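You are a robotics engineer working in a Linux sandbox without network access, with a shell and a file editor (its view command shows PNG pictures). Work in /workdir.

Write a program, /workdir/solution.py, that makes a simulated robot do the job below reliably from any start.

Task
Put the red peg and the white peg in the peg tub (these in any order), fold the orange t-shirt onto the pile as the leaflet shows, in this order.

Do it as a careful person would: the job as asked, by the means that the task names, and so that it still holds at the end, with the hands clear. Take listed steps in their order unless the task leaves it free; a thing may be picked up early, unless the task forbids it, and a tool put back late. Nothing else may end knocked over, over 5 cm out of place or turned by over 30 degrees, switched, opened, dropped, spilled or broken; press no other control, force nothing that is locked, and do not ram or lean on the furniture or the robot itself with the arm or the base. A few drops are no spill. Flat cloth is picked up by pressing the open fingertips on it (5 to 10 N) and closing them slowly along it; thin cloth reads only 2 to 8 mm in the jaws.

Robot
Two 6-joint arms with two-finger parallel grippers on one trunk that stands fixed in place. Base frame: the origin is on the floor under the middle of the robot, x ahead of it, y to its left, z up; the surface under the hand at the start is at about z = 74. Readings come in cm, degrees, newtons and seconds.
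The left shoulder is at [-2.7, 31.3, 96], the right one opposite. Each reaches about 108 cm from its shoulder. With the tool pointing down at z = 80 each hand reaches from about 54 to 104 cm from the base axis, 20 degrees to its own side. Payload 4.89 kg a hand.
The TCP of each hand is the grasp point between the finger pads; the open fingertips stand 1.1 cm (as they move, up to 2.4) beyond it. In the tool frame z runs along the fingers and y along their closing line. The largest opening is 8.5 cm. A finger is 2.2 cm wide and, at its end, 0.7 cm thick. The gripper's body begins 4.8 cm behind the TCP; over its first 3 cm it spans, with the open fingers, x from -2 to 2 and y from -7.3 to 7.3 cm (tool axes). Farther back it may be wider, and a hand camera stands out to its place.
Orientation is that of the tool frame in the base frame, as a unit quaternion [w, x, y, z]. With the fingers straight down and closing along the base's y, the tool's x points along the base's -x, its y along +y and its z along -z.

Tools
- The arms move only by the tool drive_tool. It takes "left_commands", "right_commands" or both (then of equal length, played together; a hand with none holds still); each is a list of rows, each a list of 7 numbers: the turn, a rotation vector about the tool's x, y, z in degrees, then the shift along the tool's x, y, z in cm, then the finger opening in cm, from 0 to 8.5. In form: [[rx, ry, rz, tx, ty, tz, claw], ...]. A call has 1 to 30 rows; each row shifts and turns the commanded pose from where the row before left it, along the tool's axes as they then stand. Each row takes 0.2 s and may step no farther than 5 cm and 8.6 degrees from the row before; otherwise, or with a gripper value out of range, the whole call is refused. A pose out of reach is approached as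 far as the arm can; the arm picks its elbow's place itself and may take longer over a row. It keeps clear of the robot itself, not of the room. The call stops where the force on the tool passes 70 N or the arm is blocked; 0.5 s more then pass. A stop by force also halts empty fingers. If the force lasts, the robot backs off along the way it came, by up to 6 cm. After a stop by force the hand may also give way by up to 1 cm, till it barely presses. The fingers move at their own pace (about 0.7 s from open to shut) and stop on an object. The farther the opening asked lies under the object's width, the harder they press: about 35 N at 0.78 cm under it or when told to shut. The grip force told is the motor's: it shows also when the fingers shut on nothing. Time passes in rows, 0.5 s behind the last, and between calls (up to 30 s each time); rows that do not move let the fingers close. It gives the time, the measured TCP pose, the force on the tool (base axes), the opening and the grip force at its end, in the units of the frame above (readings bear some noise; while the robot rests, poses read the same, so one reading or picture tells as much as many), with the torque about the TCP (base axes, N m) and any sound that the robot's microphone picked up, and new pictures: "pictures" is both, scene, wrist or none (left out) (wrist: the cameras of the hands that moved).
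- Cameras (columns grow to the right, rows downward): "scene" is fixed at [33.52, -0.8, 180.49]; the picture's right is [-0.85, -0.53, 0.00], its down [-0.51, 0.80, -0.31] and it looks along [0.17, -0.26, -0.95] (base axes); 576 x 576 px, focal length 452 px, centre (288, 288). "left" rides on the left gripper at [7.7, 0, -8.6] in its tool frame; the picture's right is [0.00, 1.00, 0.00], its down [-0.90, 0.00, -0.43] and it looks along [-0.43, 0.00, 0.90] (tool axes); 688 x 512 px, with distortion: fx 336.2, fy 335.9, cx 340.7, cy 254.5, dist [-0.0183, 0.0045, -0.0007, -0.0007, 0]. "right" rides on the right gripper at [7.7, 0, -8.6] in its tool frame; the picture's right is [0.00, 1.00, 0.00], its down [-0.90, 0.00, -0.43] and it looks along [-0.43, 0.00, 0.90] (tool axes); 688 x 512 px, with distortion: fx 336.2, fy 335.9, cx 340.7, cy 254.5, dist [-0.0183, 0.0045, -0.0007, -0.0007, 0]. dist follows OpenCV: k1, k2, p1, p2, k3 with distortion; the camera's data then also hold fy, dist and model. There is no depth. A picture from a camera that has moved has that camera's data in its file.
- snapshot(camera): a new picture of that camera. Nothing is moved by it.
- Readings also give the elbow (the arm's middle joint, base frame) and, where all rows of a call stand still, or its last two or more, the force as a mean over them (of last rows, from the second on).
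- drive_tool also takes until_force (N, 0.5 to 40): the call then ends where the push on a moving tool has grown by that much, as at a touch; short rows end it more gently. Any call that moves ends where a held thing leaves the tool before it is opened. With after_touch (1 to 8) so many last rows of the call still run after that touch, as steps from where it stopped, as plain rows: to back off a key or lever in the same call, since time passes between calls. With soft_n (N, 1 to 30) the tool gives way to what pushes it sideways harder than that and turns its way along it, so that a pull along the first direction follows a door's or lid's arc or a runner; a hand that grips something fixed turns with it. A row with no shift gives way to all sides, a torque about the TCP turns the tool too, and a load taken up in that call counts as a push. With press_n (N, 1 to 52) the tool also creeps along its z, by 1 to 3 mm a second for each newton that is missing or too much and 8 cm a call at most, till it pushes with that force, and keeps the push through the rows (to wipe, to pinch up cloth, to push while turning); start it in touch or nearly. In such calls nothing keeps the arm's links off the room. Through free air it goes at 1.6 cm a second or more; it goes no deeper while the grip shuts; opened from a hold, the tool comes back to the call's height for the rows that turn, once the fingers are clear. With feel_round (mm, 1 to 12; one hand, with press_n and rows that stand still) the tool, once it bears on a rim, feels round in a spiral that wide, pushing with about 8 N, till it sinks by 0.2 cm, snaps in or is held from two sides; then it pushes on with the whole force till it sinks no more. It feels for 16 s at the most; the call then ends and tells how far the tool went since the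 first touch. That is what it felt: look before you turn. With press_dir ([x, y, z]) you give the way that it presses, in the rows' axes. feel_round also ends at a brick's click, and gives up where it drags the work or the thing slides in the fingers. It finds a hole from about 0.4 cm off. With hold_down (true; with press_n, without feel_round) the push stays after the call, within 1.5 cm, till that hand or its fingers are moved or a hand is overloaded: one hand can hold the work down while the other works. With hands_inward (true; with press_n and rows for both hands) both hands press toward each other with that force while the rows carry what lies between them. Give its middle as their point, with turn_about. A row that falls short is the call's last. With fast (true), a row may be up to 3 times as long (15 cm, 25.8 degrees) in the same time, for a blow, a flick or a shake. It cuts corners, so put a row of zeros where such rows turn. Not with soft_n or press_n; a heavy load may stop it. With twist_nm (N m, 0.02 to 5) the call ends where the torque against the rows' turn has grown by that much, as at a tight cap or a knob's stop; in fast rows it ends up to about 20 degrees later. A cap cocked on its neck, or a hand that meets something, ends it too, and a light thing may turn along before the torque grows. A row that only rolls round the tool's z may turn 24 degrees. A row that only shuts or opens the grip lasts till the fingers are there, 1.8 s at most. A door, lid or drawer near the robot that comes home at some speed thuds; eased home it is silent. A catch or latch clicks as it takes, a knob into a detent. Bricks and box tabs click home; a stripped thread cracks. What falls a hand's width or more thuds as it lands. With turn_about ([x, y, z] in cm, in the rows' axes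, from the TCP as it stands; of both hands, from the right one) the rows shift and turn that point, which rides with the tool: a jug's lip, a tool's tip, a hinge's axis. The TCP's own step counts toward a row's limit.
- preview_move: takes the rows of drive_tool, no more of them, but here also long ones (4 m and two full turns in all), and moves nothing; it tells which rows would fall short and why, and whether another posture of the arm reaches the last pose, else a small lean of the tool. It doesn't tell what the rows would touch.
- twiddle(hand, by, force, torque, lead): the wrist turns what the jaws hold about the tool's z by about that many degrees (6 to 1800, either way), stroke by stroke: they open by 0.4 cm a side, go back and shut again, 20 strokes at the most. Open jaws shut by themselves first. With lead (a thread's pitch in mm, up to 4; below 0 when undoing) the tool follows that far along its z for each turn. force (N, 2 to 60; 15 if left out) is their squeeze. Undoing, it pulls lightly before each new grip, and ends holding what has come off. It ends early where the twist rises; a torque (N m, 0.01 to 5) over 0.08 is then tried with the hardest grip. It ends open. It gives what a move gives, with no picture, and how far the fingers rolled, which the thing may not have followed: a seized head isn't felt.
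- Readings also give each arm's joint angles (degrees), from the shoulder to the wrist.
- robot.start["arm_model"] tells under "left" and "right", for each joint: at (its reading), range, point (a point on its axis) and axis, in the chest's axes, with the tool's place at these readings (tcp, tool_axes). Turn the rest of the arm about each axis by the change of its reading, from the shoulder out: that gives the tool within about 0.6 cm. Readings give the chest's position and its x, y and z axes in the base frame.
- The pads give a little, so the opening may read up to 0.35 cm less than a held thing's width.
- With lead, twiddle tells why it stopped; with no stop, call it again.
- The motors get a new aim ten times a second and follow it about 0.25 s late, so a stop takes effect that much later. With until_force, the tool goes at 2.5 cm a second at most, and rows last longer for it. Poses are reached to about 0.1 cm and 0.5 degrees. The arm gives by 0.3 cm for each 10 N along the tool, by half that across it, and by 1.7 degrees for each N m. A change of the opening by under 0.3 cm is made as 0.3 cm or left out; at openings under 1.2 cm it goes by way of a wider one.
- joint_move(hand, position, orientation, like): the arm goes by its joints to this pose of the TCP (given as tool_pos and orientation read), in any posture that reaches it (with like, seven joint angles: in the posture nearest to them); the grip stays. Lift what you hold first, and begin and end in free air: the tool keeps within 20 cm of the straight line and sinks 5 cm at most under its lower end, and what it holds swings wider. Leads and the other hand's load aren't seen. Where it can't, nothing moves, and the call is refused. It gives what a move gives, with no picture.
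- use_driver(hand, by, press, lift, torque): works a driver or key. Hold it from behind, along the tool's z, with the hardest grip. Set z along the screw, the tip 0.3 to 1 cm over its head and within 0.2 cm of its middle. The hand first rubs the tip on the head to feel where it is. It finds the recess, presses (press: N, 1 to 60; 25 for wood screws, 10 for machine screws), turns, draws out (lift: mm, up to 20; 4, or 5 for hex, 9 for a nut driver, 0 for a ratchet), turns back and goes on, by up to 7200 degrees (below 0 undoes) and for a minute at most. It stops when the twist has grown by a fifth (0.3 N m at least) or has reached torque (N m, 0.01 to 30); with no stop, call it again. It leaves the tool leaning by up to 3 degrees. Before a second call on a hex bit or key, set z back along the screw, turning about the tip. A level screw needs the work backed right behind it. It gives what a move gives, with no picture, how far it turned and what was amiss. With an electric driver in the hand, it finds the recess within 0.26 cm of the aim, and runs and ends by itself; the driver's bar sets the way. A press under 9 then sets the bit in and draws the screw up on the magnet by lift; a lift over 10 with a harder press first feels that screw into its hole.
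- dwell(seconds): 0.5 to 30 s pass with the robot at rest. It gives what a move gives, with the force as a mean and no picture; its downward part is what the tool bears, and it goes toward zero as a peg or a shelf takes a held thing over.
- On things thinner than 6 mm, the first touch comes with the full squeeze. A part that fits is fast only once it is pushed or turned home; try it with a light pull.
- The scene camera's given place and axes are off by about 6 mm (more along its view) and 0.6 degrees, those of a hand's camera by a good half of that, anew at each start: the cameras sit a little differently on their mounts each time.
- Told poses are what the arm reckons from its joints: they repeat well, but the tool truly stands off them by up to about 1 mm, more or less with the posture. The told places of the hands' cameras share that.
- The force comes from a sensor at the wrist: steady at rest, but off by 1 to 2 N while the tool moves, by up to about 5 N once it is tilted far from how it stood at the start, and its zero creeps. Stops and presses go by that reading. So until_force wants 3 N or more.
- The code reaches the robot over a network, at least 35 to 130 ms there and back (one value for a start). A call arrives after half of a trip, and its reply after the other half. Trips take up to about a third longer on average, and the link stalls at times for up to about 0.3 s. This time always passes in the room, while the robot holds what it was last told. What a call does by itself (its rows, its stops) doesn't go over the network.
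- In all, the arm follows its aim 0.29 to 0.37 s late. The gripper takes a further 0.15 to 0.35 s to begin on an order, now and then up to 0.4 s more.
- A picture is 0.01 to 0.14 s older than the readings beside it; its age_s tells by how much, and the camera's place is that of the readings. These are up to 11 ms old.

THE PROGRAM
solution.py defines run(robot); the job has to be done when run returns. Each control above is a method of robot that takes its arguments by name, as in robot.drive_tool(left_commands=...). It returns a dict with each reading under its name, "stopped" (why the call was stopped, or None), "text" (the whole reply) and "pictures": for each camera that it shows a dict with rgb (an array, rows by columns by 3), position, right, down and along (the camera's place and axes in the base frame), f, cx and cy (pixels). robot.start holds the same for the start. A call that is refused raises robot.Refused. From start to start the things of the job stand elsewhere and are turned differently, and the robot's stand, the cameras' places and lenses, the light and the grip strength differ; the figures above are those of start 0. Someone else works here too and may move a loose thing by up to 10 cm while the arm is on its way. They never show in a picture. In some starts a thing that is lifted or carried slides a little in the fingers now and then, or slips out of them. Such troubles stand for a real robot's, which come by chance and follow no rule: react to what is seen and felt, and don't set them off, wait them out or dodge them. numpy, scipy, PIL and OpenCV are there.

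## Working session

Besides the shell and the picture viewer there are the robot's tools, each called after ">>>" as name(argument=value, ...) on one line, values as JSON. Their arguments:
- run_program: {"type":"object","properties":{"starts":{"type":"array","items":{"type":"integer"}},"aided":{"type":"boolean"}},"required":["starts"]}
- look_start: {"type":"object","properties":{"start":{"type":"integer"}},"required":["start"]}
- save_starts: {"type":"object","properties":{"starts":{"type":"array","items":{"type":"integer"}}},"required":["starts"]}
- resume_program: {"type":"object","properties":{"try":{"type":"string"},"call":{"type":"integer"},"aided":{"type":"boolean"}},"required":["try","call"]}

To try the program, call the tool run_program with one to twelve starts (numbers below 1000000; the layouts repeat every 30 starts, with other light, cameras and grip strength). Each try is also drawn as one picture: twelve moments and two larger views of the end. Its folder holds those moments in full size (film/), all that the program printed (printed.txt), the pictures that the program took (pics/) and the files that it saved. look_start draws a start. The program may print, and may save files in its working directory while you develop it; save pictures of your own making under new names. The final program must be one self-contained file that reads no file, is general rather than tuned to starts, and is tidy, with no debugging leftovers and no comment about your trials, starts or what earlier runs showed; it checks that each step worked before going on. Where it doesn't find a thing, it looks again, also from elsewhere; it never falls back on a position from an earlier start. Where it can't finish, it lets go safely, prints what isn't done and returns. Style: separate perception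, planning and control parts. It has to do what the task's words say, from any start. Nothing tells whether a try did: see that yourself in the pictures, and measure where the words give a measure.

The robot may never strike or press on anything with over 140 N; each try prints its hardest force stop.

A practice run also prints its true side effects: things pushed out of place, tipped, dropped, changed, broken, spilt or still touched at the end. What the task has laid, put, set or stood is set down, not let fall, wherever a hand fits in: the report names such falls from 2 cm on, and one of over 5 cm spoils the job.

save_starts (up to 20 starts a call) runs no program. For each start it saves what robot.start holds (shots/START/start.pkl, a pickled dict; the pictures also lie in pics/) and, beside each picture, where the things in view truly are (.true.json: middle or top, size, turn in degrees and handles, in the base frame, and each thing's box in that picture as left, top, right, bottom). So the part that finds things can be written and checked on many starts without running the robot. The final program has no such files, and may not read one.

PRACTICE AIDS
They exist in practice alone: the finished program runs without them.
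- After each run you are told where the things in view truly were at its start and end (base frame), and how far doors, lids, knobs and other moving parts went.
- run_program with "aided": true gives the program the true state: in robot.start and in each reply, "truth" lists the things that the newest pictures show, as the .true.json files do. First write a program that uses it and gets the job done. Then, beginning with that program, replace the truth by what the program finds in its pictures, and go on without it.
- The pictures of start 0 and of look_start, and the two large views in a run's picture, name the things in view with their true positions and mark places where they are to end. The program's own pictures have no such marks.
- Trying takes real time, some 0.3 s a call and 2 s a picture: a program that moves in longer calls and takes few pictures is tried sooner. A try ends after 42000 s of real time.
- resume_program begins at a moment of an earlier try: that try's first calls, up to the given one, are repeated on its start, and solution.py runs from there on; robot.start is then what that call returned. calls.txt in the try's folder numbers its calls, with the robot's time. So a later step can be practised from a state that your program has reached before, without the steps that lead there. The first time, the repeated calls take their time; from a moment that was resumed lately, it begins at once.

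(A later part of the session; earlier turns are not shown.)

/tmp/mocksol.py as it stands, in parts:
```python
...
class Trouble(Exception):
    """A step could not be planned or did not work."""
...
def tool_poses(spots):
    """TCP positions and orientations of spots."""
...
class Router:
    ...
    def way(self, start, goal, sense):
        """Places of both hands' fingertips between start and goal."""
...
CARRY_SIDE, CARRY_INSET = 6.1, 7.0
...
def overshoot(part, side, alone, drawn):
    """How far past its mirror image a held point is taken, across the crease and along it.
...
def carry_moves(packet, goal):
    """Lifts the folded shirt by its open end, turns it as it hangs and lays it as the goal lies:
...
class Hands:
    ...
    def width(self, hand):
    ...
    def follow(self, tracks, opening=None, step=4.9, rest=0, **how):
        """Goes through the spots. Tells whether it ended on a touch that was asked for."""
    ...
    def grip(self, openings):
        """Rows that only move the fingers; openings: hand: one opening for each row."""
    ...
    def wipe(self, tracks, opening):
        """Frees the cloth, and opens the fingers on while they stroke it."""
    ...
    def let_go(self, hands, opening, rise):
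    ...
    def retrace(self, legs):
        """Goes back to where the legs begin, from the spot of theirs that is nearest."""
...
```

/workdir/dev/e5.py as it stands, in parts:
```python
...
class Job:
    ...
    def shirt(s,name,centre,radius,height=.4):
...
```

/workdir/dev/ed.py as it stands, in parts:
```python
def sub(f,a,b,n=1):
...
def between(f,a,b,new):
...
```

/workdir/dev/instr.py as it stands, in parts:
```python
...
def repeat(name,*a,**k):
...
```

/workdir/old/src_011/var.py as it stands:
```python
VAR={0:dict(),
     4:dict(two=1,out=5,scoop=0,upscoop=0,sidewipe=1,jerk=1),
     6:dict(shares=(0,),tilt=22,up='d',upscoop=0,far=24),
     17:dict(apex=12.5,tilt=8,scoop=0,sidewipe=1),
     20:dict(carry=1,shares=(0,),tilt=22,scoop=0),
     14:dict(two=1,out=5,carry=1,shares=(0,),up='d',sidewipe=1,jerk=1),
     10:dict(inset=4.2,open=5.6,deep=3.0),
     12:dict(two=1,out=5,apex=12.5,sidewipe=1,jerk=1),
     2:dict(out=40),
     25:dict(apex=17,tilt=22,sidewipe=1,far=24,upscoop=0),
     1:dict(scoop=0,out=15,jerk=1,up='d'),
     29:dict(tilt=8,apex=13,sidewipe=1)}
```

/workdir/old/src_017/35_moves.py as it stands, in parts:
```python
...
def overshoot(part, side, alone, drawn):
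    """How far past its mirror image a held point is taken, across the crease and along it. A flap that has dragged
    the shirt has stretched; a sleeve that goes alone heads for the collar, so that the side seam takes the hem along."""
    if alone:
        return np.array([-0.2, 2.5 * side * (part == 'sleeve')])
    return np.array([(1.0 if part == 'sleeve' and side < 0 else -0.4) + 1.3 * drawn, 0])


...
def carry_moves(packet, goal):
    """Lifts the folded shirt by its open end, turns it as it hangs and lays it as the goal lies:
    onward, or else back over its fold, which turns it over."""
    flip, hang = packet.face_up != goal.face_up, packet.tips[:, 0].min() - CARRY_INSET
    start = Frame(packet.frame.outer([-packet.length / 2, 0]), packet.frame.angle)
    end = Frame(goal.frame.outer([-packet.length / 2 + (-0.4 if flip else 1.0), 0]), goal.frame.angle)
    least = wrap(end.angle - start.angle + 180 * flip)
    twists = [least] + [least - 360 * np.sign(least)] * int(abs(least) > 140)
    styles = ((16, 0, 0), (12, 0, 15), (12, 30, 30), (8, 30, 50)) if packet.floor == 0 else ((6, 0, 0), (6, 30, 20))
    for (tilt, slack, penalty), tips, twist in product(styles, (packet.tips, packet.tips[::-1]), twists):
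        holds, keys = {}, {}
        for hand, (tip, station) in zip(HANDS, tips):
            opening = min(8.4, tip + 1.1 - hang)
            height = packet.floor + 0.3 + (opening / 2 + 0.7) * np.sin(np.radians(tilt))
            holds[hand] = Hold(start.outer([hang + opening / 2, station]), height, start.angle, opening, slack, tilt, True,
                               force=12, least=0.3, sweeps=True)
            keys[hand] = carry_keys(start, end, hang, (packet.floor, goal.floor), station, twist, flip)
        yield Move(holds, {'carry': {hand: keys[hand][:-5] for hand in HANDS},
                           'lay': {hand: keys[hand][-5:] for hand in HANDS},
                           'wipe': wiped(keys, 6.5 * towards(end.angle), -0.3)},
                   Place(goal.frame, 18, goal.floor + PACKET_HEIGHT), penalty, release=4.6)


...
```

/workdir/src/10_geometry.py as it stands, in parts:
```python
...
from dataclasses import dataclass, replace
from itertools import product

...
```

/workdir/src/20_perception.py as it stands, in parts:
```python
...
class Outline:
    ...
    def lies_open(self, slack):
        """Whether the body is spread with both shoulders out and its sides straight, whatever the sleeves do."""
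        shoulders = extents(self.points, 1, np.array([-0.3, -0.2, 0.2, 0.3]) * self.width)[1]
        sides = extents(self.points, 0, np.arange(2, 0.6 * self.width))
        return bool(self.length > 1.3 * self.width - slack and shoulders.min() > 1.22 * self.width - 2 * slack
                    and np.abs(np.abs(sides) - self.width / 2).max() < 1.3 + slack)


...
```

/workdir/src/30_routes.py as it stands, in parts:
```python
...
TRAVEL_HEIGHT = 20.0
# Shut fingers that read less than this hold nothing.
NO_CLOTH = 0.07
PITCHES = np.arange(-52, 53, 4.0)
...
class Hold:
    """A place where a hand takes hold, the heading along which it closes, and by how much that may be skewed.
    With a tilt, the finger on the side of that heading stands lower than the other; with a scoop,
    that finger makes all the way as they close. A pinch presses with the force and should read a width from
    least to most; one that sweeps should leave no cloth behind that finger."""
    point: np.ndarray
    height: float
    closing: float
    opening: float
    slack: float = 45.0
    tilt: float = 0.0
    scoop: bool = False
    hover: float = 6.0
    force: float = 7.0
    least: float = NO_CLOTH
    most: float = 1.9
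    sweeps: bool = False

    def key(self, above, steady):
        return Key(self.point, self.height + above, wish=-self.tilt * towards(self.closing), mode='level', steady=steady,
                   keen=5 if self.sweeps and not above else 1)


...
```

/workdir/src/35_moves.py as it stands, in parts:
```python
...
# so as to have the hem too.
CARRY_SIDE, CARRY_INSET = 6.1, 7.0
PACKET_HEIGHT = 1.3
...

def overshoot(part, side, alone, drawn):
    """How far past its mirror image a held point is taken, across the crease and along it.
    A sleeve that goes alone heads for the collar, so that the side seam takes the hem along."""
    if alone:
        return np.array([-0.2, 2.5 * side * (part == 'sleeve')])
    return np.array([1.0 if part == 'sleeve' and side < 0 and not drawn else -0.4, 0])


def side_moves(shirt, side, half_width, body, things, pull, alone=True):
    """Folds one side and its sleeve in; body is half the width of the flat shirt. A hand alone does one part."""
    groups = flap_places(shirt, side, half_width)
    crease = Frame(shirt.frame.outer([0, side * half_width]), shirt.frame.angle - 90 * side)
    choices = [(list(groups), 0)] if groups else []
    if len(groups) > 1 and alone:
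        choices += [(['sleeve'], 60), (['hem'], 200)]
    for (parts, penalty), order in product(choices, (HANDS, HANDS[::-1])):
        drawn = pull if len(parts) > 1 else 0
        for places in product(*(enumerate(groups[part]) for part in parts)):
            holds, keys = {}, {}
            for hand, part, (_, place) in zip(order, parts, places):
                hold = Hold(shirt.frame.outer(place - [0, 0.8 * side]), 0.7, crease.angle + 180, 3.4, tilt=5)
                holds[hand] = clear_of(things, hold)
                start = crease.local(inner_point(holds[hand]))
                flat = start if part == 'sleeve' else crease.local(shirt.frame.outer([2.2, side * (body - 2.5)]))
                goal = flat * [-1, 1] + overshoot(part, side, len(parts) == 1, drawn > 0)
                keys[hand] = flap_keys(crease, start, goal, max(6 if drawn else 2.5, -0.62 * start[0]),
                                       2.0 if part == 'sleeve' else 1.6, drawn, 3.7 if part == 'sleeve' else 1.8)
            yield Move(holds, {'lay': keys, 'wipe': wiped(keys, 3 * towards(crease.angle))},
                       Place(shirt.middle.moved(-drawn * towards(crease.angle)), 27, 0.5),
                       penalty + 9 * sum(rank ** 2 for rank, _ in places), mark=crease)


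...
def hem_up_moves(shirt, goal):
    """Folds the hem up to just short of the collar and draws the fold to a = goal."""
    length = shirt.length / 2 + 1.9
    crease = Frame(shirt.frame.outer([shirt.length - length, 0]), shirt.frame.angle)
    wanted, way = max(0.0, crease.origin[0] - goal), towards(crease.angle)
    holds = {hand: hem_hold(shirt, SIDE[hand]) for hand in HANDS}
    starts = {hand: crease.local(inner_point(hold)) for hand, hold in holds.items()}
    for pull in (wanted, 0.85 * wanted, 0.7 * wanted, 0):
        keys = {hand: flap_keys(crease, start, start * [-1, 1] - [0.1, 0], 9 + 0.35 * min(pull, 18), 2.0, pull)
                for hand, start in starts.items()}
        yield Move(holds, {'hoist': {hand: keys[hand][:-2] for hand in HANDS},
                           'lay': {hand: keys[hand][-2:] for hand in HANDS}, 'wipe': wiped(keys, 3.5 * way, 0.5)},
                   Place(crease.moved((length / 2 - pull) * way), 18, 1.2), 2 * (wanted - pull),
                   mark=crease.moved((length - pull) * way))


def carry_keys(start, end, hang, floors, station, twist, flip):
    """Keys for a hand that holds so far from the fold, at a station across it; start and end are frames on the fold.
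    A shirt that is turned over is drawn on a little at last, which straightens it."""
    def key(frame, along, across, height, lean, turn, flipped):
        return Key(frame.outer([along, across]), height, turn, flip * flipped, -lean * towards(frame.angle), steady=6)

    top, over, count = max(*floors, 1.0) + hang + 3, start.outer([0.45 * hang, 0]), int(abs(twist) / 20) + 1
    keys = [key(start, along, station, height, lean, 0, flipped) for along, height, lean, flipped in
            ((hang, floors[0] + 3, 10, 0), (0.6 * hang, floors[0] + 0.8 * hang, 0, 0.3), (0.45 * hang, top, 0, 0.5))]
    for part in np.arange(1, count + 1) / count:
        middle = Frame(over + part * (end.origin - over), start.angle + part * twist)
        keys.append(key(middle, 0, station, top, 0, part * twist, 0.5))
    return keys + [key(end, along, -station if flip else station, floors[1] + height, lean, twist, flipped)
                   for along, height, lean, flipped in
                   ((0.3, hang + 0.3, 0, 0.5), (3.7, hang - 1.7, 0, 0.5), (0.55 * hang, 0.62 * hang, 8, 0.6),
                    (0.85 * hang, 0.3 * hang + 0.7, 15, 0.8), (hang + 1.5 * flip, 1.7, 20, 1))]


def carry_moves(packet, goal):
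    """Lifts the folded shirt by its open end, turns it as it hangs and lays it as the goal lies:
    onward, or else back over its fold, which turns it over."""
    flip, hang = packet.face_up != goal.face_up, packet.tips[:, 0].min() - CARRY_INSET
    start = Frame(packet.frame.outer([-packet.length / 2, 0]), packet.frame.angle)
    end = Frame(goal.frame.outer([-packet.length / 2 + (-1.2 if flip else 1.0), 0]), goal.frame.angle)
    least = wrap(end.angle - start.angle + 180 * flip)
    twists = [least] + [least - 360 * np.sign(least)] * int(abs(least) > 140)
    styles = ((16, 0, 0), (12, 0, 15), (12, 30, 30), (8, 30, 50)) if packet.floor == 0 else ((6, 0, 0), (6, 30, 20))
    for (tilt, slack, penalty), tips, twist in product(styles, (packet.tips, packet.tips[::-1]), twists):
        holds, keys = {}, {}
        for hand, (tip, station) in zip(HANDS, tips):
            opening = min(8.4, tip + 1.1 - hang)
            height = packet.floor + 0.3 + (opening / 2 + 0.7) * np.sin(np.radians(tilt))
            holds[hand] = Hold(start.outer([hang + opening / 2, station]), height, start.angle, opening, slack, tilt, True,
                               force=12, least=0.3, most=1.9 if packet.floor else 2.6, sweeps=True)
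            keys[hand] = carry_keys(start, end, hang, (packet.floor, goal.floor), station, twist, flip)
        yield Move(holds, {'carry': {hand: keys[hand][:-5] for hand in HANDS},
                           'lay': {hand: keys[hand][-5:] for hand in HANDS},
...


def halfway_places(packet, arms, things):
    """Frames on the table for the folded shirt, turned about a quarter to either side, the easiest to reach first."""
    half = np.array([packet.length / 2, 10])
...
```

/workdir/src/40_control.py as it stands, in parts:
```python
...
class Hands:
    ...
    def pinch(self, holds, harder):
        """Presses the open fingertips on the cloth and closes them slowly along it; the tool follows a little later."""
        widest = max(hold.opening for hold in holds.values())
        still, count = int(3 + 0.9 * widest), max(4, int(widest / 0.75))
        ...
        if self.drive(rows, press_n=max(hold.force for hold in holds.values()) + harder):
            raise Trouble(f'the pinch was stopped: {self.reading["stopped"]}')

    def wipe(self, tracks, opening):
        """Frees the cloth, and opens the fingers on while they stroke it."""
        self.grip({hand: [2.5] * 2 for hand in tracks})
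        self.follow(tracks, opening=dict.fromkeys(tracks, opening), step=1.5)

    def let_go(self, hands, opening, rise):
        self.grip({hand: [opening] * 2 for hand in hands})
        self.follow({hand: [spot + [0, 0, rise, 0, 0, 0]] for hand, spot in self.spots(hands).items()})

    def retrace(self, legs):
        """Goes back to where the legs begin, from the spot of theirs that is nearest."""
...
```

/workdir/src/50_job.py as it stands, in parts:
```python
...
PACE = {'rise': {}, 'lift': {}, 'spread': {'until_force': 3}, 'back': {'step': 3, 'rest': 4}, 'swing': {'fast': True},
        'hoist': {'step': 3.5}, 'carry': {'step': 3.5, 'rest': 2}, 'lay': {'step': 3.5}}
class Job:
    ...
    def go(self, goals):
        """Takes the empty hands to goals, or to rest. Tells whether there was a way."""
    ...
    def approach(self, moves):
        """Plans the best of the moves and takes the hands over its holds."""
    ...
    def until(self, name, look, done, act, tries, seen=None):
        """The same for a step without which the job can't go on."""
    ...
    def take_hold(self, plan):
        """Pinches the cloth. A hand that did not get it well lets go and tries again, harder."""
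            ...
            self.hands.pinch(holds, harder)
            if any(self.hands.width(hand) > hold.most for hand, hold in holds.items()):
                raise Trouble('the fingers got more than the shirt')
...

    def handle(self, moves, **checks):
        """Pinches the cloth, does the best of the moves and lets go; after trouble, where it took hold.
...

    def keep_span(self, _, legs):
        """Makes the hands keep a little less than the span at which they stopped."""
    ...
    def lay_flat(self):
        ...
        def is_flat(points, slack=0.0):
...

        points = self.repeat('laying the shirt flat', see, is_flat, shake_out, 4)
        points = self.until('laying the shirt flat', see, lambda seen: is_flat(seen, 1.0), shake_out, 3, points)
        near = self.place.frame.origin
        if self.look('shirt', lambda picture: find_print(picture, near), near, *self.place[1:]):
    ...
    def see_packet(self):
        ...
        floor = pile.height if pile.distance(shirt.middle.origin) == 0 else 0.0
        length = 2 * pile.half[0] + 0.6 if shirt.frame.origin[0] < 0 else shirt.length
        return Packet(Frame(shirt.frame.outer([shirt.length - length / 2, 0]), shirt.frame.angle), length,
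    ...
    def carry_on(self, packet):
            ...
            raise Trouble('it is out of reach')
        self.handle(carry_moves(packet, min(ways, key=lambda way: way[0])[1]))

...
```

```bash
cd /workdir; cat /tmp/b7.py; cat dev/ed.py; cat dev/mk.sh dev/mockall.sh; cat dev/instr.py
```

```text
from lib import *
import re
rows=[]
for run in (16,17,18):
  for s in starts(run):
    L=[l for l in open(f'/workdir/runs/{run:03d}_start{s}/log.txt').read().splitlines()]
    idx=[i for i,l in enumerate(L) if re.match(r'MEAS s[56]',l)]
    for i,j in zip(idx,idx[1:]):
        seg=L[i:j]
        if any('fingers' in l for l in seg): continue
        plans=[l for l in seg if re.match(r'   plan s[56].*cost',l)]
        to=eval(re.search(r' to (\[.*?\])',plans[-1])[1]); G=Frame(np.array(to[:2]),to[2])
        ts=[k for k,l in enumerate(seg) if l.startswith('  t=')]
        kx=[k for k,l in enumerate(seg) if re.search(r's[56]x2',l)]
        if not kx: continue
        last=[k for k in ts if k<kx[0]]
        P=lambda k:{h:(np.array(eval(v)),float(w),eval(F)) for h,v,w,F in re.findall(r'([lr]):(\[.*?\]) w=([-\d.]+) F=(\[.*?\])',seg[k])}
        wipe,opn,lay=P(last[-1]),P(last[-2]),P(last[-3])
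        if len(wipe)<2: continue
        m0=re.search(r'up (\w+) floor ([\d.]+).*len ([\d.]+) tips (\[\[.*?\]\])',L[i]); m=re.search(r'up (\w+) floor ([\d.]+) at (\[.*?\]) ([-\d.]+) .*len ([\d.]+) tips (\[\[.*?\]\])',L[j])
        floor=float(m[2]); O=Frame(np.array(eval(m[3])),float(m[4])); ln=float(m[5]); tips=np.array(eval(m[6]))
        out=[]
        for h in sorted(wipe,key=lambda h:-G.local(wipe[h][0][:2])[1]):
            sp,w,F=wipe[h]; tcp,turn=tool_poses(sp); y=turn[0][:,1]; y=y*np.sign(y[:2]@towards(G.angle))
            inner=sp[2]-floor-y[2]*w/2; outer=sp[2]-floor+y[2]*w/2
            side=int(G.local(sp[:2])[1]<0); st=6.1*(1-2*side)
            tip=G.local(O.outer([tips[side][0]-ln/2,tips[side][1]]))[0]; fold=G.local(O.outer([-ln/2,st]))[0]
            lp=G.local(lay[h][0][:2])[0]; ln_=Frame(0,G.angle).local(sp[4:]); skew=wrap(heading(y)-G.angle)
            out.append(f'{h} lean {ln_[0]:4.0f},{ln_[1]:4.0f} skew {skew:3.0f} in {inner:3.1f} out {outer:3.1f} F {opn[h][2][2]:4.1f}/{F[2]:4.1f} flap {tip-lp:4.1f} body {lp-fold:4.1f}')
        flip=m0[1]!=m[1]
        print(run,s,'flip' if flip else 'keep',f'{float(m0[2]):.0f}>{floor:.0f}',f'P {m0[3]}>{ln} turn {wrap(O.angle-G.angle):5.1f} |',' | '.join(out))
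def sub(f,a,b,n=1):
    s=open(f).read(); assert s.count(a)>=1,(f,a); open(f,'w').write(s.replace(a,b) if n==0 else s.replace(a,b,n))
def between(f,a,b,new):
    s=open(f).read(); i=s.index(a); j=s.index(b,i) if b else len(s); open(f,'w').write(s[:i]+new+s[j:])
G,P,R,M,C,J=['/workdir/src/'+x for x in ('10_geometry.py','20_perception.py','30_routes.py','35_moves.py','40_control.py','50_job.py')]
I='/workdir/dev/instr.py'
cd /workdir
python3 -c "
import pickle
L=pickle.load(open('dev/layouts.pkl','rb'))
print('LAY=',{k:(float(v['th']),round(float(v['a0']),1),round(float(v['b0']),1),v['T']['orange t-shirt']['centre'][:2],v['T']['pile']['centre'][:2],v['T']['pile']['yaw']) for k,v in L.items()})" > /tmp/lay.py
cat src/[1-5]*.py dev/instr.py /tmp/lay.py dev/var.py "$@" > ${OUT:-solution.py}
cd /workdir; OUT=/tmp/mocksol.py bash dev/mk.sh
printf '%s\n' "$@" | OMP_NUM_THREADS=1 xargs -P2 -n1 python3 -W ignore dev/mock2.py 2>&1 | cut -c1-260


# ---- dev only
import time, pickle, traceback
LOG=open('log.txt','w'); T0=time.time()
def print(*a):
    LOG.write(' '.join(str(x) for x in a)+'\n'); LOG.flush()
def r1(x): return np.round(np.array(x,float),1).tolist()
CAP=30000
class Cap(Exception): pass
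_drive=Hands.drive
def drive(s,rows,**how):
    st=_drive(s,rows,**how); S=s.spots(rows)
    print(f"  t={s.reading['time']:.1f} real={time.time()-T0:.0f} n={len(next(iter(rows.values())))} {how or ''} {'STOP '+str(st) if st else ''}",*[f"{h[0]}:{r1(S[h])} w={s.width(h)} F={s.reading[h+'_wrist_force']}" for h in rows])
    if time.time()-T0>CAP and not MOCK: raise Cap()
    return st
Hands.drive=drive
NPIC=[0]; TRUTH={}; TAG=['survey']; V={}
SHORT={'stowing the pegs':'peg','spreading the sleeves':'s1','laying the shirt flat':'s2','folding a side in':'s3','folding the hem up':'s4','turning the shirt over':'s5','tucking a side in':'s3t','squaring the shirt':'s6'}
def picture(s,camera,name=''):
    r=s.robot.snapshot(camera=camera); p=dict(r['pictures'][camera])
    p.update({axis:s.frame.direction(p[axis]) for axis in ('right','down','along')},position=s.frame.place(p['position']),on_hand=camera in HANDS)
    tr={}
    for o in r.get('truth') or []:
        d={k:(s.frame.place(v) if k in('centre','neck','top') else [s.frame.place(c) for c in v] if k.endswith('corners') else v-s.frame.angle if k=='yaw' else v) for k,v in o.items()}
        n=o['name']
        if 'centre' not in o: n+=' top'
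        elif n.startswith('folded'): n='pile' if o['centre'][2]>76 else 'pile0'
        tr[n]=d
    TRUTH.update(tr); NPIC[0]+=1; name=SHORT.get(TAG[0],TAG[0])+name; print('   picture',NPIC[0],name,camera)
    if 'orange t-shirt' in tr and name[0]=='s' and name!='survey': print('   truth',name,{k:(r1(v) if k!='lies_open' else v) for k,v in tr['orange t-shirt'].items() if k not in('name','box')})
    if not MOCK: pickle.dump(dict(p,truth=tr,frame=(s.frame.origin,s.frame.angle),time=r.get('time'),spots=s.spots()),open(f'p{NPIC[0]:03d}_{name}_{camera}.pkl','wb'))
    return p
Hands.picture=picture; MOCK=[]
def hook(cls,name):
    def deco(f):
        old=getattr(cls,name); setattr(cls,name,lambda s,*a,**k:f(old,s,*a,**k))
    return deco
@hook(Hands,'can_follow')
def _(old,s,legs):
    pm=s.robot.preview_move; said=[]
    class R:
        Refused=s.robot.Refused
        def preview_move(_,**k):
            try: r=pm(**k)
            except R.Refused as e: print('   PREVIEW refused',e); raise
            if 'every row is in reach' not in r['text']: print('   PREVIEW',r['text'][:700])
            return r
    robot,s.robot=s.robot,R()
    try: return old(s,legs)
    finally: s.robot=robot
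@hook(Router,'best_plan')
def _(old,s,start,moves):
    t=time.time(); p=old(s,start,moves)
    print('   plan',SHORT.get(TAG[0],TAG[0]),s.gap,*(('cost',round(p.cost,1),'pen',round(p.move.penalty,1),{h[0]:r1([*k.point,k.closing]) for h,k in p.move.holds.items()},'to',r1([*p.move.result.frame.origin,p.move.result.frame.angle])) if p else ('NONE',)),f'{time.time()-t:.1f}s'); LAST[0]=p or LAST[0]; return p
LAST=[None]
@hook(Job,'approach')
def _(old,s,moves):
    p=old(s,moves); LAST[0]=p
    if MOCK: MOCK[0].planned(p,s)
    return p
@hook(Hands,'pinch')
def _(old,s,hands,harder):
    if V.get('pics',1) and not MOCK:
        for h in hands: s.picture(h,'x0')
    ok=old(s,hands,harder)
    if V.get('pics',1) and not MOCK:
        for h in hands: s.picture(h,'x1')
    return ok
@hook(Hands,'let_go')
def _(old,s,hands,opening,rise):
    if V.get('pics',1) and not MOCK and TAG[0][:4]!='stow':
        for h in hands: s.picture(h,'x2')
    old(s,hands,opening,rise)
    if MOCK: MOCK[0].done(LAST[0],s)
@hook(Hands,'follow')
def _(old,s,tracks,*a,**k):
    r=old(s,tracks,*a,**k)
    if not MOCK and LAST[0] and tracks is LAST[0].legs.get('swing'): s.picture('scene','swing')
    return r
_lb=left_behind
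def left_behind(*a):
    r=0 if MOCK else _lb(*a); print('   LEFT BEHIND',round(r,1)); return r
_sw=strip_width
def strip_width(*a):
    r=np.nan if MOCK else _sw(*a); print('STRIP',round(r,1)); return r
_cs=collar_shift
def collar_shift(pics,collar):
    r=None if MOCK else _cs(pics,collar); print('AIM',r1(collar.origin),r1(collar.angle),'shift',r is not None and r1(r)); return r
@hook(Job,'measure')
def _(old,s,*a,**k):
    o=old(s,*a,**k); r,l=extents(o.points,0,np.arange(2,o.length-1,4.))
    print('MEAS',SHORT.get(TAG[0],TAG[0]),r1(o.frame.origin),round(o.frame.angle,1),'len',r1(o.length),'\n     left',r1(l),'\n     right',r1(r)); return o
@hook(Outline,'head_for_neck')
def _(old,s):
    a=s.frame.angle; o=old(s); print('NECK',r1(o.frame.origin),round(o.frame.angle,1),'turn',round(o.frame.angle-a,1)); return o
@hook(Job,'see_packet')
def _(old,s):
    k,o=old(s); P=s.boxes['pile']; st=np.arange(2,o.length-1,4.); W=s.place.frame
    print('MEAS',SHORT.get(TAG[0],TAG[0]),'up',k.face_up,'floor',k.floor,'at',r1(o.middle.origin),r1(o.frame.angle),'off goal',r1(W.local(o.middle.origin)),r1(wrap(o.frame.angle-W.angle)),'len',r1(o.length),'tips',r1(k.tips),*(['misfit',r1(edge_misfit(o,P)),faults(o,P)] if k.floor else []),'\n     left',r1(o.edge(1,st)),'\n     right',r1(-o.edge(-1,st))); return k,o
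@hook(Job,'see_pile')
def _(old,s):
    p=old(s); print('PILE',r1(p.frame.origin),r1(p.frame.angle),r1(2*p.half),'true',*([r1(TRUTH['pile']['centre']),r1(wrap(TRUTH['pile']['yaw']+90,180))] if 'pile' in TRUTH else [])); return p
@hook(Job,'see_pegs')
def _(old,s,cs):
    r=old(s,cs)
    for c,(p,f) in r.items(): T=TRUTH.get(c+' peg'); print('PEG',c,r1(p.origin),r1(p.angle),f,'true',*([r1(T['centre']),r1(T['yaw'])] if T else []))
    return r
@hook(Job,'survey')
def _(old,s):
    old(s); k=min(LAY,key=lambda k:np.linalg.norm(s.hands.frame.outer(s.place.frame.origin)-LAY[k][3])+np.linalg.norm(s.hands.frame.outer(s.pile_place)-LAY[k][4]))
    V.update(VAR.get(k,{})); print('LAYOUT',k,V,'frame',r1(s.hands.frame.angle),'arms',[r1(a.base[:2]) for a in s.arms.values()])
_run=run
def run(robot):
    try: _run(robot)
    except Cap: print('CAPPED')
    except Exception: print(traceback.format_exc())
    print('END')
@hook(Router,'plan')
def _(old,s,start,move,*a):
    p=old(s,start,move,*a)
    if V.get('verbose'): print('      try',SHORT.get(TAG[0],TAG[0]),round(move.penalty,1),{h[0]:r1([*k.point,k.closing]) for h,k in move.holds.items()},p and round(p.cost,1))
    return p
@hook(Router,'plan')
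def _(old,s,start,move,*a):
    p=old(s,start,move,*a)
    if V.get('why')==SHORT.get(TAG[0]) and p is None:
        legs=s.refined(move)
        for hand,hold in move.holds.items():
            keys=[hold.key(hold.hover,.5),hold.key(0,30)]+[k for l in legs.values() for k in l[hand]]
            for q in (90,-90):
                b=s.arms[hand].bearing(hold.point); y=b+wrap(hold.closing+q-b)
                print('        why',round(move.penalty,1),hand,round(y),[len(s.options(hand,k,y+k.turn).spots) for k in keys])
    return p

_repeat=Job.repeat
def repeat(name,*a,**k):
    TAG[0]=name; return _repeat(name,*a,**k)
Job.repeat=staticmethod(repeat)
@hook(Job,'open_heap')
def _(old,s,p):
    TAG[0]='spreading the sleeves'
    try: return old(s,p)
    finally: pass
_hm=hem_moves
def hem_moves(*a):
    TAG[0]='laying the shirt flat'; return _hm(*a)

def _tb(old,s):
    try: return old(s)
    except Trouble: raise
    except Exception: print(traceback.format_exc()); raise
for _n in ('survey','stow_pegs','fold_shirt'): hook(Job,_n)(_tb)
```

```bash
cd /workdir; cat dev/mock2.py; cat /tmp/b9.py; cat /tmp/w.py; cat dev/lib.py
```

```text
"kinematic mock with drawn pictures"
import sys,pickle,json,numpy as np,os,cv2,time
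sys.path.insert(0,'/workdir/dev')
from scipy.spatial.transform import Rotation as Rot
from ortho import project
import arm
LL=pickle.load(open('/workdir/dev/layouts.pkl','rb'))
HALF=[(0,15.75),(24.7,15.75),(24.3,19.7),(32.3,23.3),(38.2,13),(42,4.3),(40.7,0)]
STRIP=[(0,9.4),(39.5,9.4),(42,4.3),(40.7,0)]
def sym(h,g=None): return np.array(h+[(a,-b) for a,b in (g or h)[::-1]],float)
class Mock:
    class Refused(Exception): pass
    def __init__(s,i,M):
        s.start=pickle.load(open(f'/workdir/shots/{i}/start.pkl','rb')); s.l=l=LL[i%30]; T=l['T']; s.M=M; s.i=i; s.st=dict(s.start); Frame=M['Frame']
        s.F=Frame(l['u']*l['a0']+l['v']*l['b0'],l['th']); fr=lambda o,d=0:Frame(np.array(o['centre'][:2]),o['yaw']+d)
        s.pile=fr(T['pile'],90); s.tub=fr(T['peg tub']) if 'peg tub' in T else Frame(s.F.outer([42,-4]),l['th']-95)
        s.pegs={c:[fr(T[c+' peg']) if c+' peg' in T else Frame(s.pile.outer([d,0]),s.pile.angle+80),5.5] for c,d in (('red',-3),('white',4))}
        A,B=[np.array(c[:2]) for c in T['orange t-shirt']['own_corners'][2:]]; d=(A-B)/20.5; n=np.array([-d[1],d[0]])
        s.shirt=np.array([A+2*d+n,A+2*d-n,(A+B)/2-9*n,B-2*d-n,B-2*d+n,(A+B)/2+9*n]); s.z=.8; s.sides=[HALF,HALF]
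    def preview_move(s,**k): return dict(text='every row is in reach')
    def planned(s,p,job): s.job=job
    def done(s,p,H):
        M=s.M; tag=M['SHORT'].get(M['TAG'][0],M['TAG'][0]); R=p.move.result.frame; R=M['Frame'](R.outer([-{'s1':10*('spread' in p.legs),'s2':20,'s3':21,'s3t':21,'s4':11.2,'s5':11.2,'s6':11.2}.get(tag,0),0]),R.angle); out=lambda q:H.frame.outer(R.outer(q)); s.z=.5
        if tag=='peg':
            h,=p.move.holds; c=min(s.pegs,key=lambda c:np.linalg.norm(s.pegs[c][0].origin-H.frame.outer(p.move.holds[h].point)))
            s.pegs[c]=[M['Frame'](out([0,0]),s.tub.angle),1.7]; s.z=.8
        elif tag=='s1':
            if 'spread' in p.legs: s.shirt=out(sym([(1.5,15.5),(0,14.5),(1,0)][::-1]+[(11,16),(16,22),(18,20),(17,0)]))
            else: s.shirt=s.shirt-s.shirt.mean(0)+out([0,0])
        elif tag=='s2': s.shirt=out(sym(HALF))
        elif tag=='s3':
            P=[R.local(k.point) for k in p.move.holds.values()]; side=int(s.sides[1] is not HALF and not getattr(s,'part',0)==-1)
            k=0 if side else 1
            if len(P)==1 and not getattr(s,'part',0):
                s.sides[k]=[(0,9.4),(10,9.4),(22,15),(24.3,17.7),(32.3,21.3),(38.2,13),(42,4.3),(40.7,0)] if P[0][0]<8 else [(0,5),(1.5,15.2),(6,15),(24,9.6),(39.5,9.4),(42,4.3),(40.7,0)]; s.part=-1 if k else 1
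            else: s.sides[k]=STRIP if len(P)==2 else [(0,9.4),(16,11.4),(30,9.4),(39.5,9.4),(42,4.3),(40.7,0)]; s.part=0
            s.shirt=out(sym(*s.sides))
        elif tag=='s3t': s.sides=[x if x is HALF else STRIP for x in s.sides]; s.shirt=out(sym(*s.sides))
        elif tag=='s4': s.shirt=out(sym([(0,9.6),(20,9.6),(22.5,4.3),(21.2,0)])); s.z=1.3
        elif tag in('s5','s6'):
            d=np.array(eval(os.environ.get('OFF','0,0')))*(tag=='s5'); s.shirt=out(d+sym([(0,9.6),(20,9.6),(22.5,4.3),(21.2,0)])); s.z=p.move.result.height
            if s.z>4 or M['V'].get('early',True): s.cat=out(d+sym([(0,3),(9,4)]))
    def drive_tool(s,**k):
        s.st=dict(s.st); n=0; M=s.M; tr={}
        for h in ('left','right'):
            q=s.st[h+'_orientation']; p=np.array(s.st[h+'_tool_pos']);R=Rot.from_quat([*q[1:],q[0]]).as_matrix(); m=3 if k.get('fast') else 1
            rows=k.get(h+'_commands') or [[0]*6+[s.st[h+'_width']]]*len(k.get('left_commands') or k['right_commands']); n=len(rows); assert 1<=n<=30; tr[h]=[]
            for r in rows:
                assert np.linalg.norm(r[:3])<=8.6*m and np.linalg.norm(r[3:6])<=5*m and 0<=r[6]<=8.5,r
                p=p+R@r[3:6];R=R@Rot.from_rotvec(r[:3],degrees=True).as_matrix(); tr[h].append((p,R))
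            q=Rot.from_matrix(R).as_quat(); s.st[h+'_tool_pos']=p.round(2).tolist(); s.st[h+'_orientation']=[q[3],*q[:3]]; s.st[h+'_width']=1.8 if r[6]==.8 else max(.4,r[6])
        for a,b in zip(tr['left'],tr['right']):
            A,B=arm.chain('left',*a),arm.chain('right',*b); g=arm.gap(A,B) if np.linalg.norm(a[0]-b[0])<45 else (99,)
            if g[0]<.8 or max(A['D'],B['D'])>81.2 or min(A['D'],B['D'])<19 or max(abs(A['roll']),abs(B['roll']))>172: print('  layout',s.i,M['TAG'][0],'t',round(s.st['time'],1),'gap',np.round(g,1),[(round(c['D'],1),round(c['roll'])) for c in (A,B)]); break
        s.st['time']+=n*.2+.6; s.st['stopped']=None; s.st['text']=''
        return s.st
    def snapshot(s,camera):
        p=dict(s.start['pictures'][camera]); M=s.M
        if camera!='scene':
            q=s.st[camera+'_orientation']; R=Rot.from_quat([*q[1:],q[0]]).as_matrix()
            p.update(position=np.array(s.st[camera+'_tool_pos'])+R@[7.7,0,-8.6],right=R[:,1],down=R@[-.9026,0,-.4306],along=R@[-.4306,0,.9026])
        im=np.full_like(p['rgb'],(170,170,170)); q={k:v for k,v in p.items() if k!='dist'}
        def draw(poly,z,col):
            P=np.column_stack([poly,[74+z]*len(poly)]); P=np.concatenate([np.linspace(a,b,30) for a,b in zip(P,np.roll(P,-1,0))])
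            P=P[(P-p['position'])@np.array(p['along'])>3]
            if len(P): cv2.fillPoly(im,[np.int32(project(q,P)*8)],col,cv2.LINE_AA,3)
        box=lambda a,b:np.array([[a,b],[a,-b],[-a,-b],[-a,b]])
        draw(s.F.outer(box(42,65)+[42,20]),0,(160,190,160)); draw(s.pile.outer(box(10.65,8.9)),4.2,(50,90,170)); draw(s.tub.outer(box(7,5.5)),5,(220,190,40))
        draw(s.shirt,s.z,(220,120,50))
        if hasattr(s,'cat'): draw(s.cat,s.z,(230,225,220))
        for c,(f,z) in s.pegs.items(): draw(f.outer(M['PEG_OUTLINE']),z,(200,40,40) if c=='red' else (240,240,235))
        p['rgb']=im
        if os.environ.get('PICS'): cv2.imwrite(f"m{M['NPIC'][0]+1:03d}.png",im[...,::-1])
        return dict(s.st,pictures={camera:p})
for i in sys.argv[1:]:
    os.makedirs(f'/tmp/mock/{i}',exist_ok=True); os.chdir(f'/tmp/mock/{i}'); t=time.time()
    M={'__name__':'__main__'}; exec(compile(open('/tmp/mocksol.py').read(),'/tmp/mocksol.py','exec'),M); M['V'].update(eval(os.environ.get('V','{}')))
    m=Mock(int(i),M); M['MOCK'].append(m); M['run'](m); log=open('log.txt').read().splitlines()
    plans=' '.join(w[1]+':'+(w[4]+('/'+w[6] if float(w[6]) else '') if w[3]=='cost' else 'NONE')+(f'({w[-1]})' if float(w[-1][:-1])>8 else '') for w in (l.split() for l in log if l.startswith('   plan')))
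    print(i,'t',round(m.st['time']),'cpu',round(time.time()-t),plans,*['\n     '+l for l in log if not l.startswith((' ','AIM','MEAS','PILE','PEG','LAYOUT','END'))],*(['\n'+l for l in log[-8:]] if any('Traceback' in l for l in log) else []),flush=True)
from lib import *
import re
ims=[]
for run in (13,14,15,16,17,18):
  for s in starts(run):
    log=open(f'/workdir/runs/{run:03d}_start{s}/log.txt').read()
    for m in re.finditer(r"plan s2 2.5 cost .*?(\{.*\}) to",log):
        rest=log[m.end():]; nx=re.search(r'plan s[123] ',rest)
        seg=rest[:nx.start()] if nx else rest
        if 's2x0' not in seg: continue
        pm=re.search(r'picture (\d+) s2 (\w+)\n   truth s2 (\{.*\})',seg)
        if not pm: continue
        f=[x for x in pk(run,s,'s2_*') if int(os.path.basename(x)[1:4])==int(pm[1])][0]
        p=load(f); T=eval(pm[3]); pts=find_shirt(p,np.array(T['centre'][:2]),0.4)
        try: o=Outline(pts,0,22.5)
        except Exception: continue
        sh=extents(o.points,1,np.array([-0.3,-0.2,0.2,0.3])*o.width)[1]; sides=extents(o.points,0,np.arange(2,0.6*o.width)); dev=np.abs(np.abs(sides)-o.width/2).max()
        if o.width>28 and (o.length/o.width<1.32 or sh.min()/o.width<1.25 or dev>1.1 or o.length-sh.min()>3.2):
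            t=f'{run} {s} L/W {o.length/o.width:.3f} sh {sh.min()/o.width:.3f} drop {o.length-sh.min():.1f} dev {dev:.1f}'; print(t,round(o.width,1),np.round(o.length-sh,1))
            ims.append(label(top(f,centre=T['centre'][:2],half=28,px=6),t))
sheet(ims,6)
from lib import *
import re
for run in (18,):
  for s in starts(run):
    log=open(f'/workdir/runs/{run:03d}_start{s}/log.txt').read()
    out=[]
    for m in re.finditer(r"picture (\d+) s[56]x0 (left|right)\n   truth s.x0 (\{.*\})\n(?:   picture .*\n   truth.*\n)?  t=.*press_n.*\n",log):
        line=m[0].split('\n')[-2]
        H={h:(eval(v),float(w)) for h,v,w in re.findall(r'([lr]):(\[.*?\]) w=([-\d.]+)',line)}
        up=re.findall(r'MEAS s[56] up (\w+) floor ([\d.]+)',log[:m.start()])
        out.append((up[-1][0][0]+up[-1][1][0] if up else '',[H[h][1] for h in H]))
    print(run,s,out)
import sys,pickle,glob,os,numpy as np,cv2
sys.path.insert(0,'/workdir/dev')
src=''.join(open(f).read() for f in sorted(glob.glob('/workdir/src/[1-3]*.py')))
V={}
exec(compile(src,'src','exec'))
def load(f): return pickle.load(open(f,'rb'))
def pk(run,start,pat): return sorted(glob.glob(f'/workdir/runs/{run:03d}_start{start}/p???_{pat}.pkl'))
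def top(f,centre=None,half=30,h=.4,px=8,truth=True):
    "ortho picture, a up, b left"
    p=load(f); T=p.get('truth',{}).get('orange t-shirt')
    if centre is None: centre=(23,25)
    global PIXEL; old=PIXEL; PIXEL=1/px
    v=TopView(dict(p,on_hand=False),centre,half,h); PIXEL=old
    im=np.uint8(np.clip(v.rgb*v.seen[...,None],0,1)*255).copy()
    P=lambda q:(int((centre[1]+half-q[1])*px),int((centre[0]+half-q[0])*px))
    for k in range(-100,150,10):
        x,y=P((k,k)); cv2.line(im,(x,0),(x,5),(255,255,255)); cv2.line(im,(0,y),(5,y),(255,255,255))
        cv2.putText(im,str(k),(6,y+4),0,.3,(255,255,255)); cv2.putText(im,str(k),(x-6,14),0,.3,(255,255,255))
    if T and truth:
        for c,col in zip(T['own_corners']+[T['neck']],[(255,0,255),(0,0,255),(0,160,0),(0,255,255),(255,255,255)]): cv2.circle(im,P(c),2,col,-1)
    return im
def label(im,t):
    im=im.copy(); cv2.putText(im,t,(3,im.shape[0]-5),0,.45,(0,0,0),3); cv2.putText(im,t,(3,im.shape[0]-5),0,.45,(255,255,0),1); return im
def sheet(ims,cols,out='/tmp/s.png',size=None):
    if size: ims=[cv2.resize(i,size,interpolation=cv2.INTER_AREA) for i in ims]
    H,W=max(i.shape[0] for i in ims),max(i.shape[1] for i in ims); rows=-(-len(ims)//cols); S=np.zeros((rows*H,cols*W,3),np.uint8)
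    for k,i in enumerate(ims): S[k//cols*H:k//cols*H+i.shape[0],k%cols*W:k%cols*W+i.shape[1]]=i
    cv2.imwrite(out,S[...,::-1])
def name(f): return f.split('_start')[1].split('/')[0]+' '+os.path.basename(f)[1:-4]
def starts(run): return sorted(int(d.split('start')[1]) for d in glob.glob(f'/workdir/runs/{run:03d}_start*'))
def stage(run,pat,cols=4,S=None,**k): sheet([label(top(f,**k),name(f)) for s in S or starts(run) for f in pk(run,s,pat)],cols)
def raw(files,cols=4,size=(430,320),crop=None):
    ims=[]
    for f in files:
        im=load(f)['rgb']
        if crop: im=im[crop[1]:crop[3],crop[0]:crop[2]]
        ims.append(label(cv2.resize(im,size,interpolation=cv2.INTER_AREA),name(f)))
    sheet(ims,cols)
def story(run,S,pats=('s1_*','s2_*','s3_*','s4_*','spin_*','s5_*'),px=3,cols=None,half=33,centre=(21,15),out='/tmp/s.png'):
    "one row per start: every overview picture in which the shirt has changed"
    rows=[]
    for s in S:
        fs=sorted(f for p in pats for f in pk(run,s,p)); row=[]; last=None
        for f in fs:
            p=load(f); T=p['truth'].get('orange t-shirt')
            if T is None: continue
            key=np.round(np.array(T['own_corners']),0)
            if last is not None and np.abs(key-last).max()<1.5: row.pop()
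            last=key; row.append(label(top(f,centre=centre,half=half,px=px,h=.5 if T['centre'][2]<3 else 5),name(f).replace('_left','').replace('_right','')))
        rows.append(row)
    n=cols or max(map(len,rows)); ims=[]
    for r in rows: ims+=r+[np.zeros_like(rows[0][0])]*(-len(r)%n)
    sheet(ims,n,out)
```

```bash
cd /workdir; cat > /tmp/e19.py <<'EOF'
from ed import *
# 1: wipe at the trailing finger's height
sub(M,'''def halfway_places(''','''def level_wipe(move, legs):
    """Lowers or raises a wipe so that the finger which trails strokes the cloth at its height, however the tool leans."""
    for hand, spots in legs['wipe'].items():
        track = np.linspace(legs['lay'][hand][-1], spots[-1], 6)[1:]
        closing = tool_poses(spots[-1])[1][0, :, 1]
        slope = closing[2] * np.sign(closing[:2] @ (track[-1] - track[0])[:2])
        track[:, 2] = spots[-1, 2] + max(-0.7, slope * move.release / 2)
        legs['wipe'][hand] = track


def halfway_places(''')
sub(J,"self.handle(carry_moves(packet, min(ways, key=lambda way: way[0])[1]))","self.handle(carry_moves(packet, min(ways, key=lambda way: way[0])[1]), lay=level_wipe)")
sub(M,"(0.55 * hang, 0.62 * hang, 8, 0.6)","(0.55 * hang, 0.62 * hang, 5, 0.6)")
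sub(M,"(0.85 * hang, 0.3 * hang + 0.7, 15, 0.8), (hang + 1.5 * flip, 1.7, 20, 1))]","(0.85 * hang, 0.3 * hang + 0.7, 8, 0.8), (hang + 1.5 * flip, 1.7, 10, 1))]")
# 2
sub(M,"CARRY_SIDE, CARRY_INSET = 6.1, 7.0","CARRY_SIDE, CARRY_INSET = 6.1, 6.6")
sub(M,"length = shirt.length / 2 + 1.9","length = shirt.length / 2 + 1.7")
sub(J,"2 * pile.half[0] + 0.6 if","2 * pile.half[0] + 0.4 if")
# 3
sub(R,"""A pinch presses with the force and should read a width from
    least to most; one that sweeps should leave no cloth behind that finger.\"\"\"""","""A pinch presses with the force and should read the least
    width; one that sweeps should leave no cloth behind that finger.\"\"\"""")
sub(R,"    most: float = 1.9\n","")
sub(R,"""# Shut fingers that read less than this hold nothing.
NO_CLOTH = 0.07""","""# Shut fingers that read less than the first hold nothing; more than the second, and they hold more than the shirt.
NO_CLOTH, MOST_CLOTH = 0.07, 1.9""")
sub(M,"force=12, least=0.3, most=1.9 if packet.floor else 2.6, sweeps=True)","force=12, least=0.3, sweeps=True)")
sub(C,'''        """Presses the open fingertips on the cloth and closes them slowly along it; the tool follows a little later."""''',
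'''        """Presses the open fingertips on the cloth and closes them slowly along it; the tool follows a little later.
        Fingers that the push has stalled are relieved of it."""''')
sub(C,'''            raise Trouble(f'the pinch was stopped: {self.reading["stopped"]}')
''','''            raise Trouble(f'the pinch was stopped: {self.reading["stopped"]}')
        if any(self.width(hand) > MOST_CLOTH - 0.5 for hand in holds):
            self.rise(holds, 0.6, rest=3)

    def rise(self, hands, height, rest=0):
        self.follow({hand: [spot + [0, 0, height, 0, 0, 0]] for hand, spot in self.spots(hands).items()}, rest=rest)
''')
between(C,"    def let_go(","    def retrace(",'''    def let_go(self, hands, opening, rise):
        self.grip({hand: [max(opening, self.opening[hand])] * 2 for hand in hands})
        self.rise(hands, rise)

''')
sub(J,"if any(self.hands.width(hand) > hold.most for hand, hold in holds.items()):","if any(self.hands.width(hand) > MOST_CLOTH for hand in holds):")
between(J,"    def handle(","    def keep_span(",'''    def work_cloth(self, plan, checks):
        """Takes the held cloth through the legs; after trouble, back to where it was taken.
        A check is made after the leg of its name, and may change the legs that are still to come."""
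        legs = {name: leg for name, leg in plan.legs.items() if name != 'travel'}
        try:
            for name in plan.move.legs:
                if name == 'wipe':
                    self.hands.wipe(legs[name], plan.move.release)
                    break
                self.hands.follow(legs[name], **PACE[name])
                if name != 'lay' and any(self.hands.width(hand) < NO_CLOTH for hand in plan.move.holds):
                    raise Trouble('the cloth slipped out')
                if name in checks:
                    checks[name](plan.move, legs)
        except Trouble:
            self.hands.retrace(list(legs.values()))
            raise

    def handle(self, moves, **checks):
        """Pinches the cloth, does the best of the moves and lets go."""
        plan, opening = self.approach(moves), 2.5
        try:
            self.take_hold(plan)
            opening = 3.6
            self.work_cloth(plan, checks)
            self.place = plan.move.result
        finally:
            self.hands.let_go(plan.move.holds, opening, 7)

''')
# 4
sub(M,"def overshoot(part, side, alone, drawn):","def overshoot(part, side, alone):")
sub(M,"part == 'sleeve' and side < 0 and not drawn else","part == 'sleeve' and side < 0 else")
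sub(M,"overshoot(part, side, len(parts) == 1, drawn > 0)","overshoot(part, side, len(parts) == 1)")
# 5
sub(P,"self.length > 1.3 * self.width - slack and shoulders.min() > 1.22 * self.width - 2 * slack","self.length > 1.27 * self.width - 1.5 * slack and self.length - shoulders.min() < 3.5 + 2 * slack")
sub(J,'''        points = self.repeat('laying the shirt flat', see, is_flat, shake_out, 4)
        points = self.until('laying the shirt flat', see, lambda seen: is_flat(seen, 1.0), shake_out, 3, points)
''','''        name, nearly_flat = 'laying the shirt flat', partial(is_flat, slack=1.0)
        points = self.until(name, see, nearly_flat, shake_out, 7)
        points = self.repeat(name, see, is_flat, shake_out, 1, points)
        points = self.until(name, see, nearly_flat, shake_out, 3, points)
''')
sub(G,"from itertools import product","from functools import partial\nfrom itertools import product")
EOF
dev/py /tmp/e19.py && diff -r old/src_018 src | head -200; cat dev/var.py
```

```text
diff -r old/src_018/10_geometry.py src/10_geometry.py
3a4
> from functools import partial
diff -r old/src_018/20_perception.py src/20_perception.py
352c352
<         return bool(self.length > 1.3 * self.width - slack and shoulders.min() > 1.22 * self.width - 2 * slack
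---
>         return bool(self.length > 1.27 * self.width - 1.5 * slack and self.length - shoulders.min() < 3.5 + 2 * slack
diff -r old/src_018/30_routes.py src/30_routes.py
6,7c6,7
< # Shut fingers that read less than this hold nothing.
< NO_CLOTH = 0.07
---
> # Shut fingers that read less than the first hold nothing; more than the second, and they hold more than the shirt.
> NO_CLOTH, MOST_CLOTH = 0.07, 1.9
40,41c40,41
<     that finger makes all the way as they close. A pinch presses with the force and should read a width from
<     least to most; one that sweeps should leave no cloth behind that finger."""
---
>     that finger makes all the way as they close. A pinch presses with the force and should read the least
>     width; one that sweeps should leave no cloth behind that finger."""
52d51
<     most: float = 1.9
diff -r old/src_018/35_moves.py src/35_moves.py
15c15
< CARRY_SIDE, CARRY_INSET = 6.1, 7.0
---
> CARRY_SIDE, CARRY_INSET = 6.1, 6.6
151c151
< def overshoot(part, side, alone, drawn):
---
> def overshoot(part, side, alone):
156c156
<     return np.array([1.0 if part == 'sleeve' and side < 0 and not drawn else -0.4, 0])
---
>     return np.array([1.0 if part == 'sleeve' and side < 0 else -0.4, 0])
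175c175
<                 goal = flat * [-1, 1] + overshoot(part, side, len(parts) == 1, drawn > 0)
---
>                 goal = flat * [-1, 1] + overshoot(part, side, len(parts) == 1)
193c193
<     length = shirt.length / 2 + 1.9
---
>     length = shirt.length / 2 + 1.7
221,222c221,222
<                    ((0.3, hang + 0.3, 0, 0.5), (3.7, hang - 1.7, 0, 0.5), (0.55 * hang, 0.62 * hang, 8, 0.6),
<                     (0.85 * hang, 0.3 * hang + 0.7, 15, 0.8), (hang + 1.5 * flip, 1.7, 20, 1))]
---
>                    ((0.3, hang + 0.3, 0, 0.5), (3.7, hang - 1.7, 0, 0.5), (0.55 * hang, 0.62 * hang, 5, 0.6),
>                     (0.85 * hang, 0.3 * hang + 0.7, 8, 0.8), (hang + 1.5 * flip, 1.7, 10, 1))]
240c240
<                                force=12, least=0.3, most=1.9 if packet.floor else 2.6, sweeps=True)
---
>                                force=12, least=0.3, sweeps=True)
245a246,255
> 
> 
> def level_wipe(move, legs):
>     """Lowers or raises a wipe so that the finger which trails strokes the cloth at its height, however the tool leans."""
>     for hand, spots in legs['wipe'].items():
>         track = np.linspace(legs['lay'][hand][-1], spots[-1], 6)[1:]
>         closing = tool_poses(spots[-1])[1][0, :, 1]
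>         slope = closing[2] * np.sign(closing[:2] @ (track[-1] - track[0])[:2])
>         track[:, 2] = spots[-1, 2] + max(-0.7, slope * move.release / 2)
>         legs['wipe'][hand] = track
diff -r old/src_018/40_control.py src/40_control.py
109c109,110
<         """Presses the open fingertips on the cloth and closes them slowly along it; the tool follows a little later."""
---
>         """Presses the open fingertips on the cloth and closes them slowly along it; the tool follows a little later.
>         Fingers that the push has stalled are relieved of it."""
123a125,129
>         if any(self.width(hand) > MOST_CLOTH - 0.5 for hand in holds):
>             self.rise(holds, 0.6, rest=3)
> 
>     def rise(self, hands, height, rest=0):
>         self.follow({hand: [spot + [0, 0, height, 0, 0, 0]] for hand, spot in self.spots(hands).items()}, rest=rest)
131,132c137,138
<         self.grip({hand: [opening] * 2 for hand in hands})
<         self.follow({hand: [spot + [0, 0, rise, 0, 0, 0]] for hand, spot in self.spots(hands).items()})
---
>         self.grip({hand: [max(opening, self.opening[hand])] * 2 for hand in hands})
>         self.rise(hands, rise)
diff -r old/src_018/50_job.py src/50_job.py
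220c220
<             if any(self.hands.width(hand) > hold.most for hand, hold in holds.items()):
---
>             if any(self.hands.width(hand) > MOST_CLOTH for hand in holds):
228,229c228,229
<     def handle(self, moves, **checks):
<         """Pinches the cloth, does the best of the moves and lets go; after trouble, where it took hold.
---
>     def work_cloth(self, plan, checks):
>         """Takes the held cloth through the legs; after trouble, back to where it was taken.
231,232c231
<         plan = self.approach(moves)
<         holds, legs = plan.move.holds, {name: leg for name, leg in plan.legs.items() if name != 'travel'}
---
>         legs = {name: leg for name, leg in plan.legs.items() if name != 'travel'}
234d232
<             self.take_hold(plan)
240c238
<                 if name != 'lay' and any(self.hands.width(hand) < NO_CLOTH for hand in holds):
---
>                 if name != 'lay' and any(self.hands.width(hand) < NO_CLOTH for hand in plan.move.holds):
244d241
<             self.place = plan.move.result
247a245,253
> 
>     def handle(self, moves, **checks):
>         """Pinches the cloth, does the best of the moves and lets go."""
>         plan, opening = self.approach(moves), 2.5
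>         try:
>             self.take_hold(plan)
>             opening = 3.6
>             self.work_cloth(plan, checks)
>             self.place = plan.move.result
249c255
<             self.hands.let_go(holds, max(3.6, plan.move.release), 7)
---
>             self.hands.let_go(plan.move.holds, opening, 7)
297,298c303,306
<         points = self.repeat('laying the shirt flat', see, is_flat, shake_out, 4)
<         points = self.until('laying the shirt flat', see, lambda seen: is_flat(seen, 1.0), shake_out, 3, points)
---
>         name, nearly_flat = 'laying the shirt flat', partial(is_flat, slack=1.0)
>         points = self.until(name, see, nearly_flat, shake_out, 7)
>         points = self.repeat(name, see, is_flat, shake_out, 1, points)
>         points = self.until(name, see, nearly_flat, shake_out, 3, points)
347c355
<         length = 2 * pile.half[0] + 0.6 if shirt.frame.origin[0] < 0 else shirt.length
---
>         length = 2 * pile.half[0] + 0.4 if shirt.frame.origin[0] < 0 else shirt.length
372c380
<         self.handle(carry_moves(packet, min(ways, key=lambda way: way[0])[1]))
---
>         self.handle(carry_moves(packet, min(ways, key=lambda way: way[0])[1]), lay=level_wipe)
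VAR={}
```

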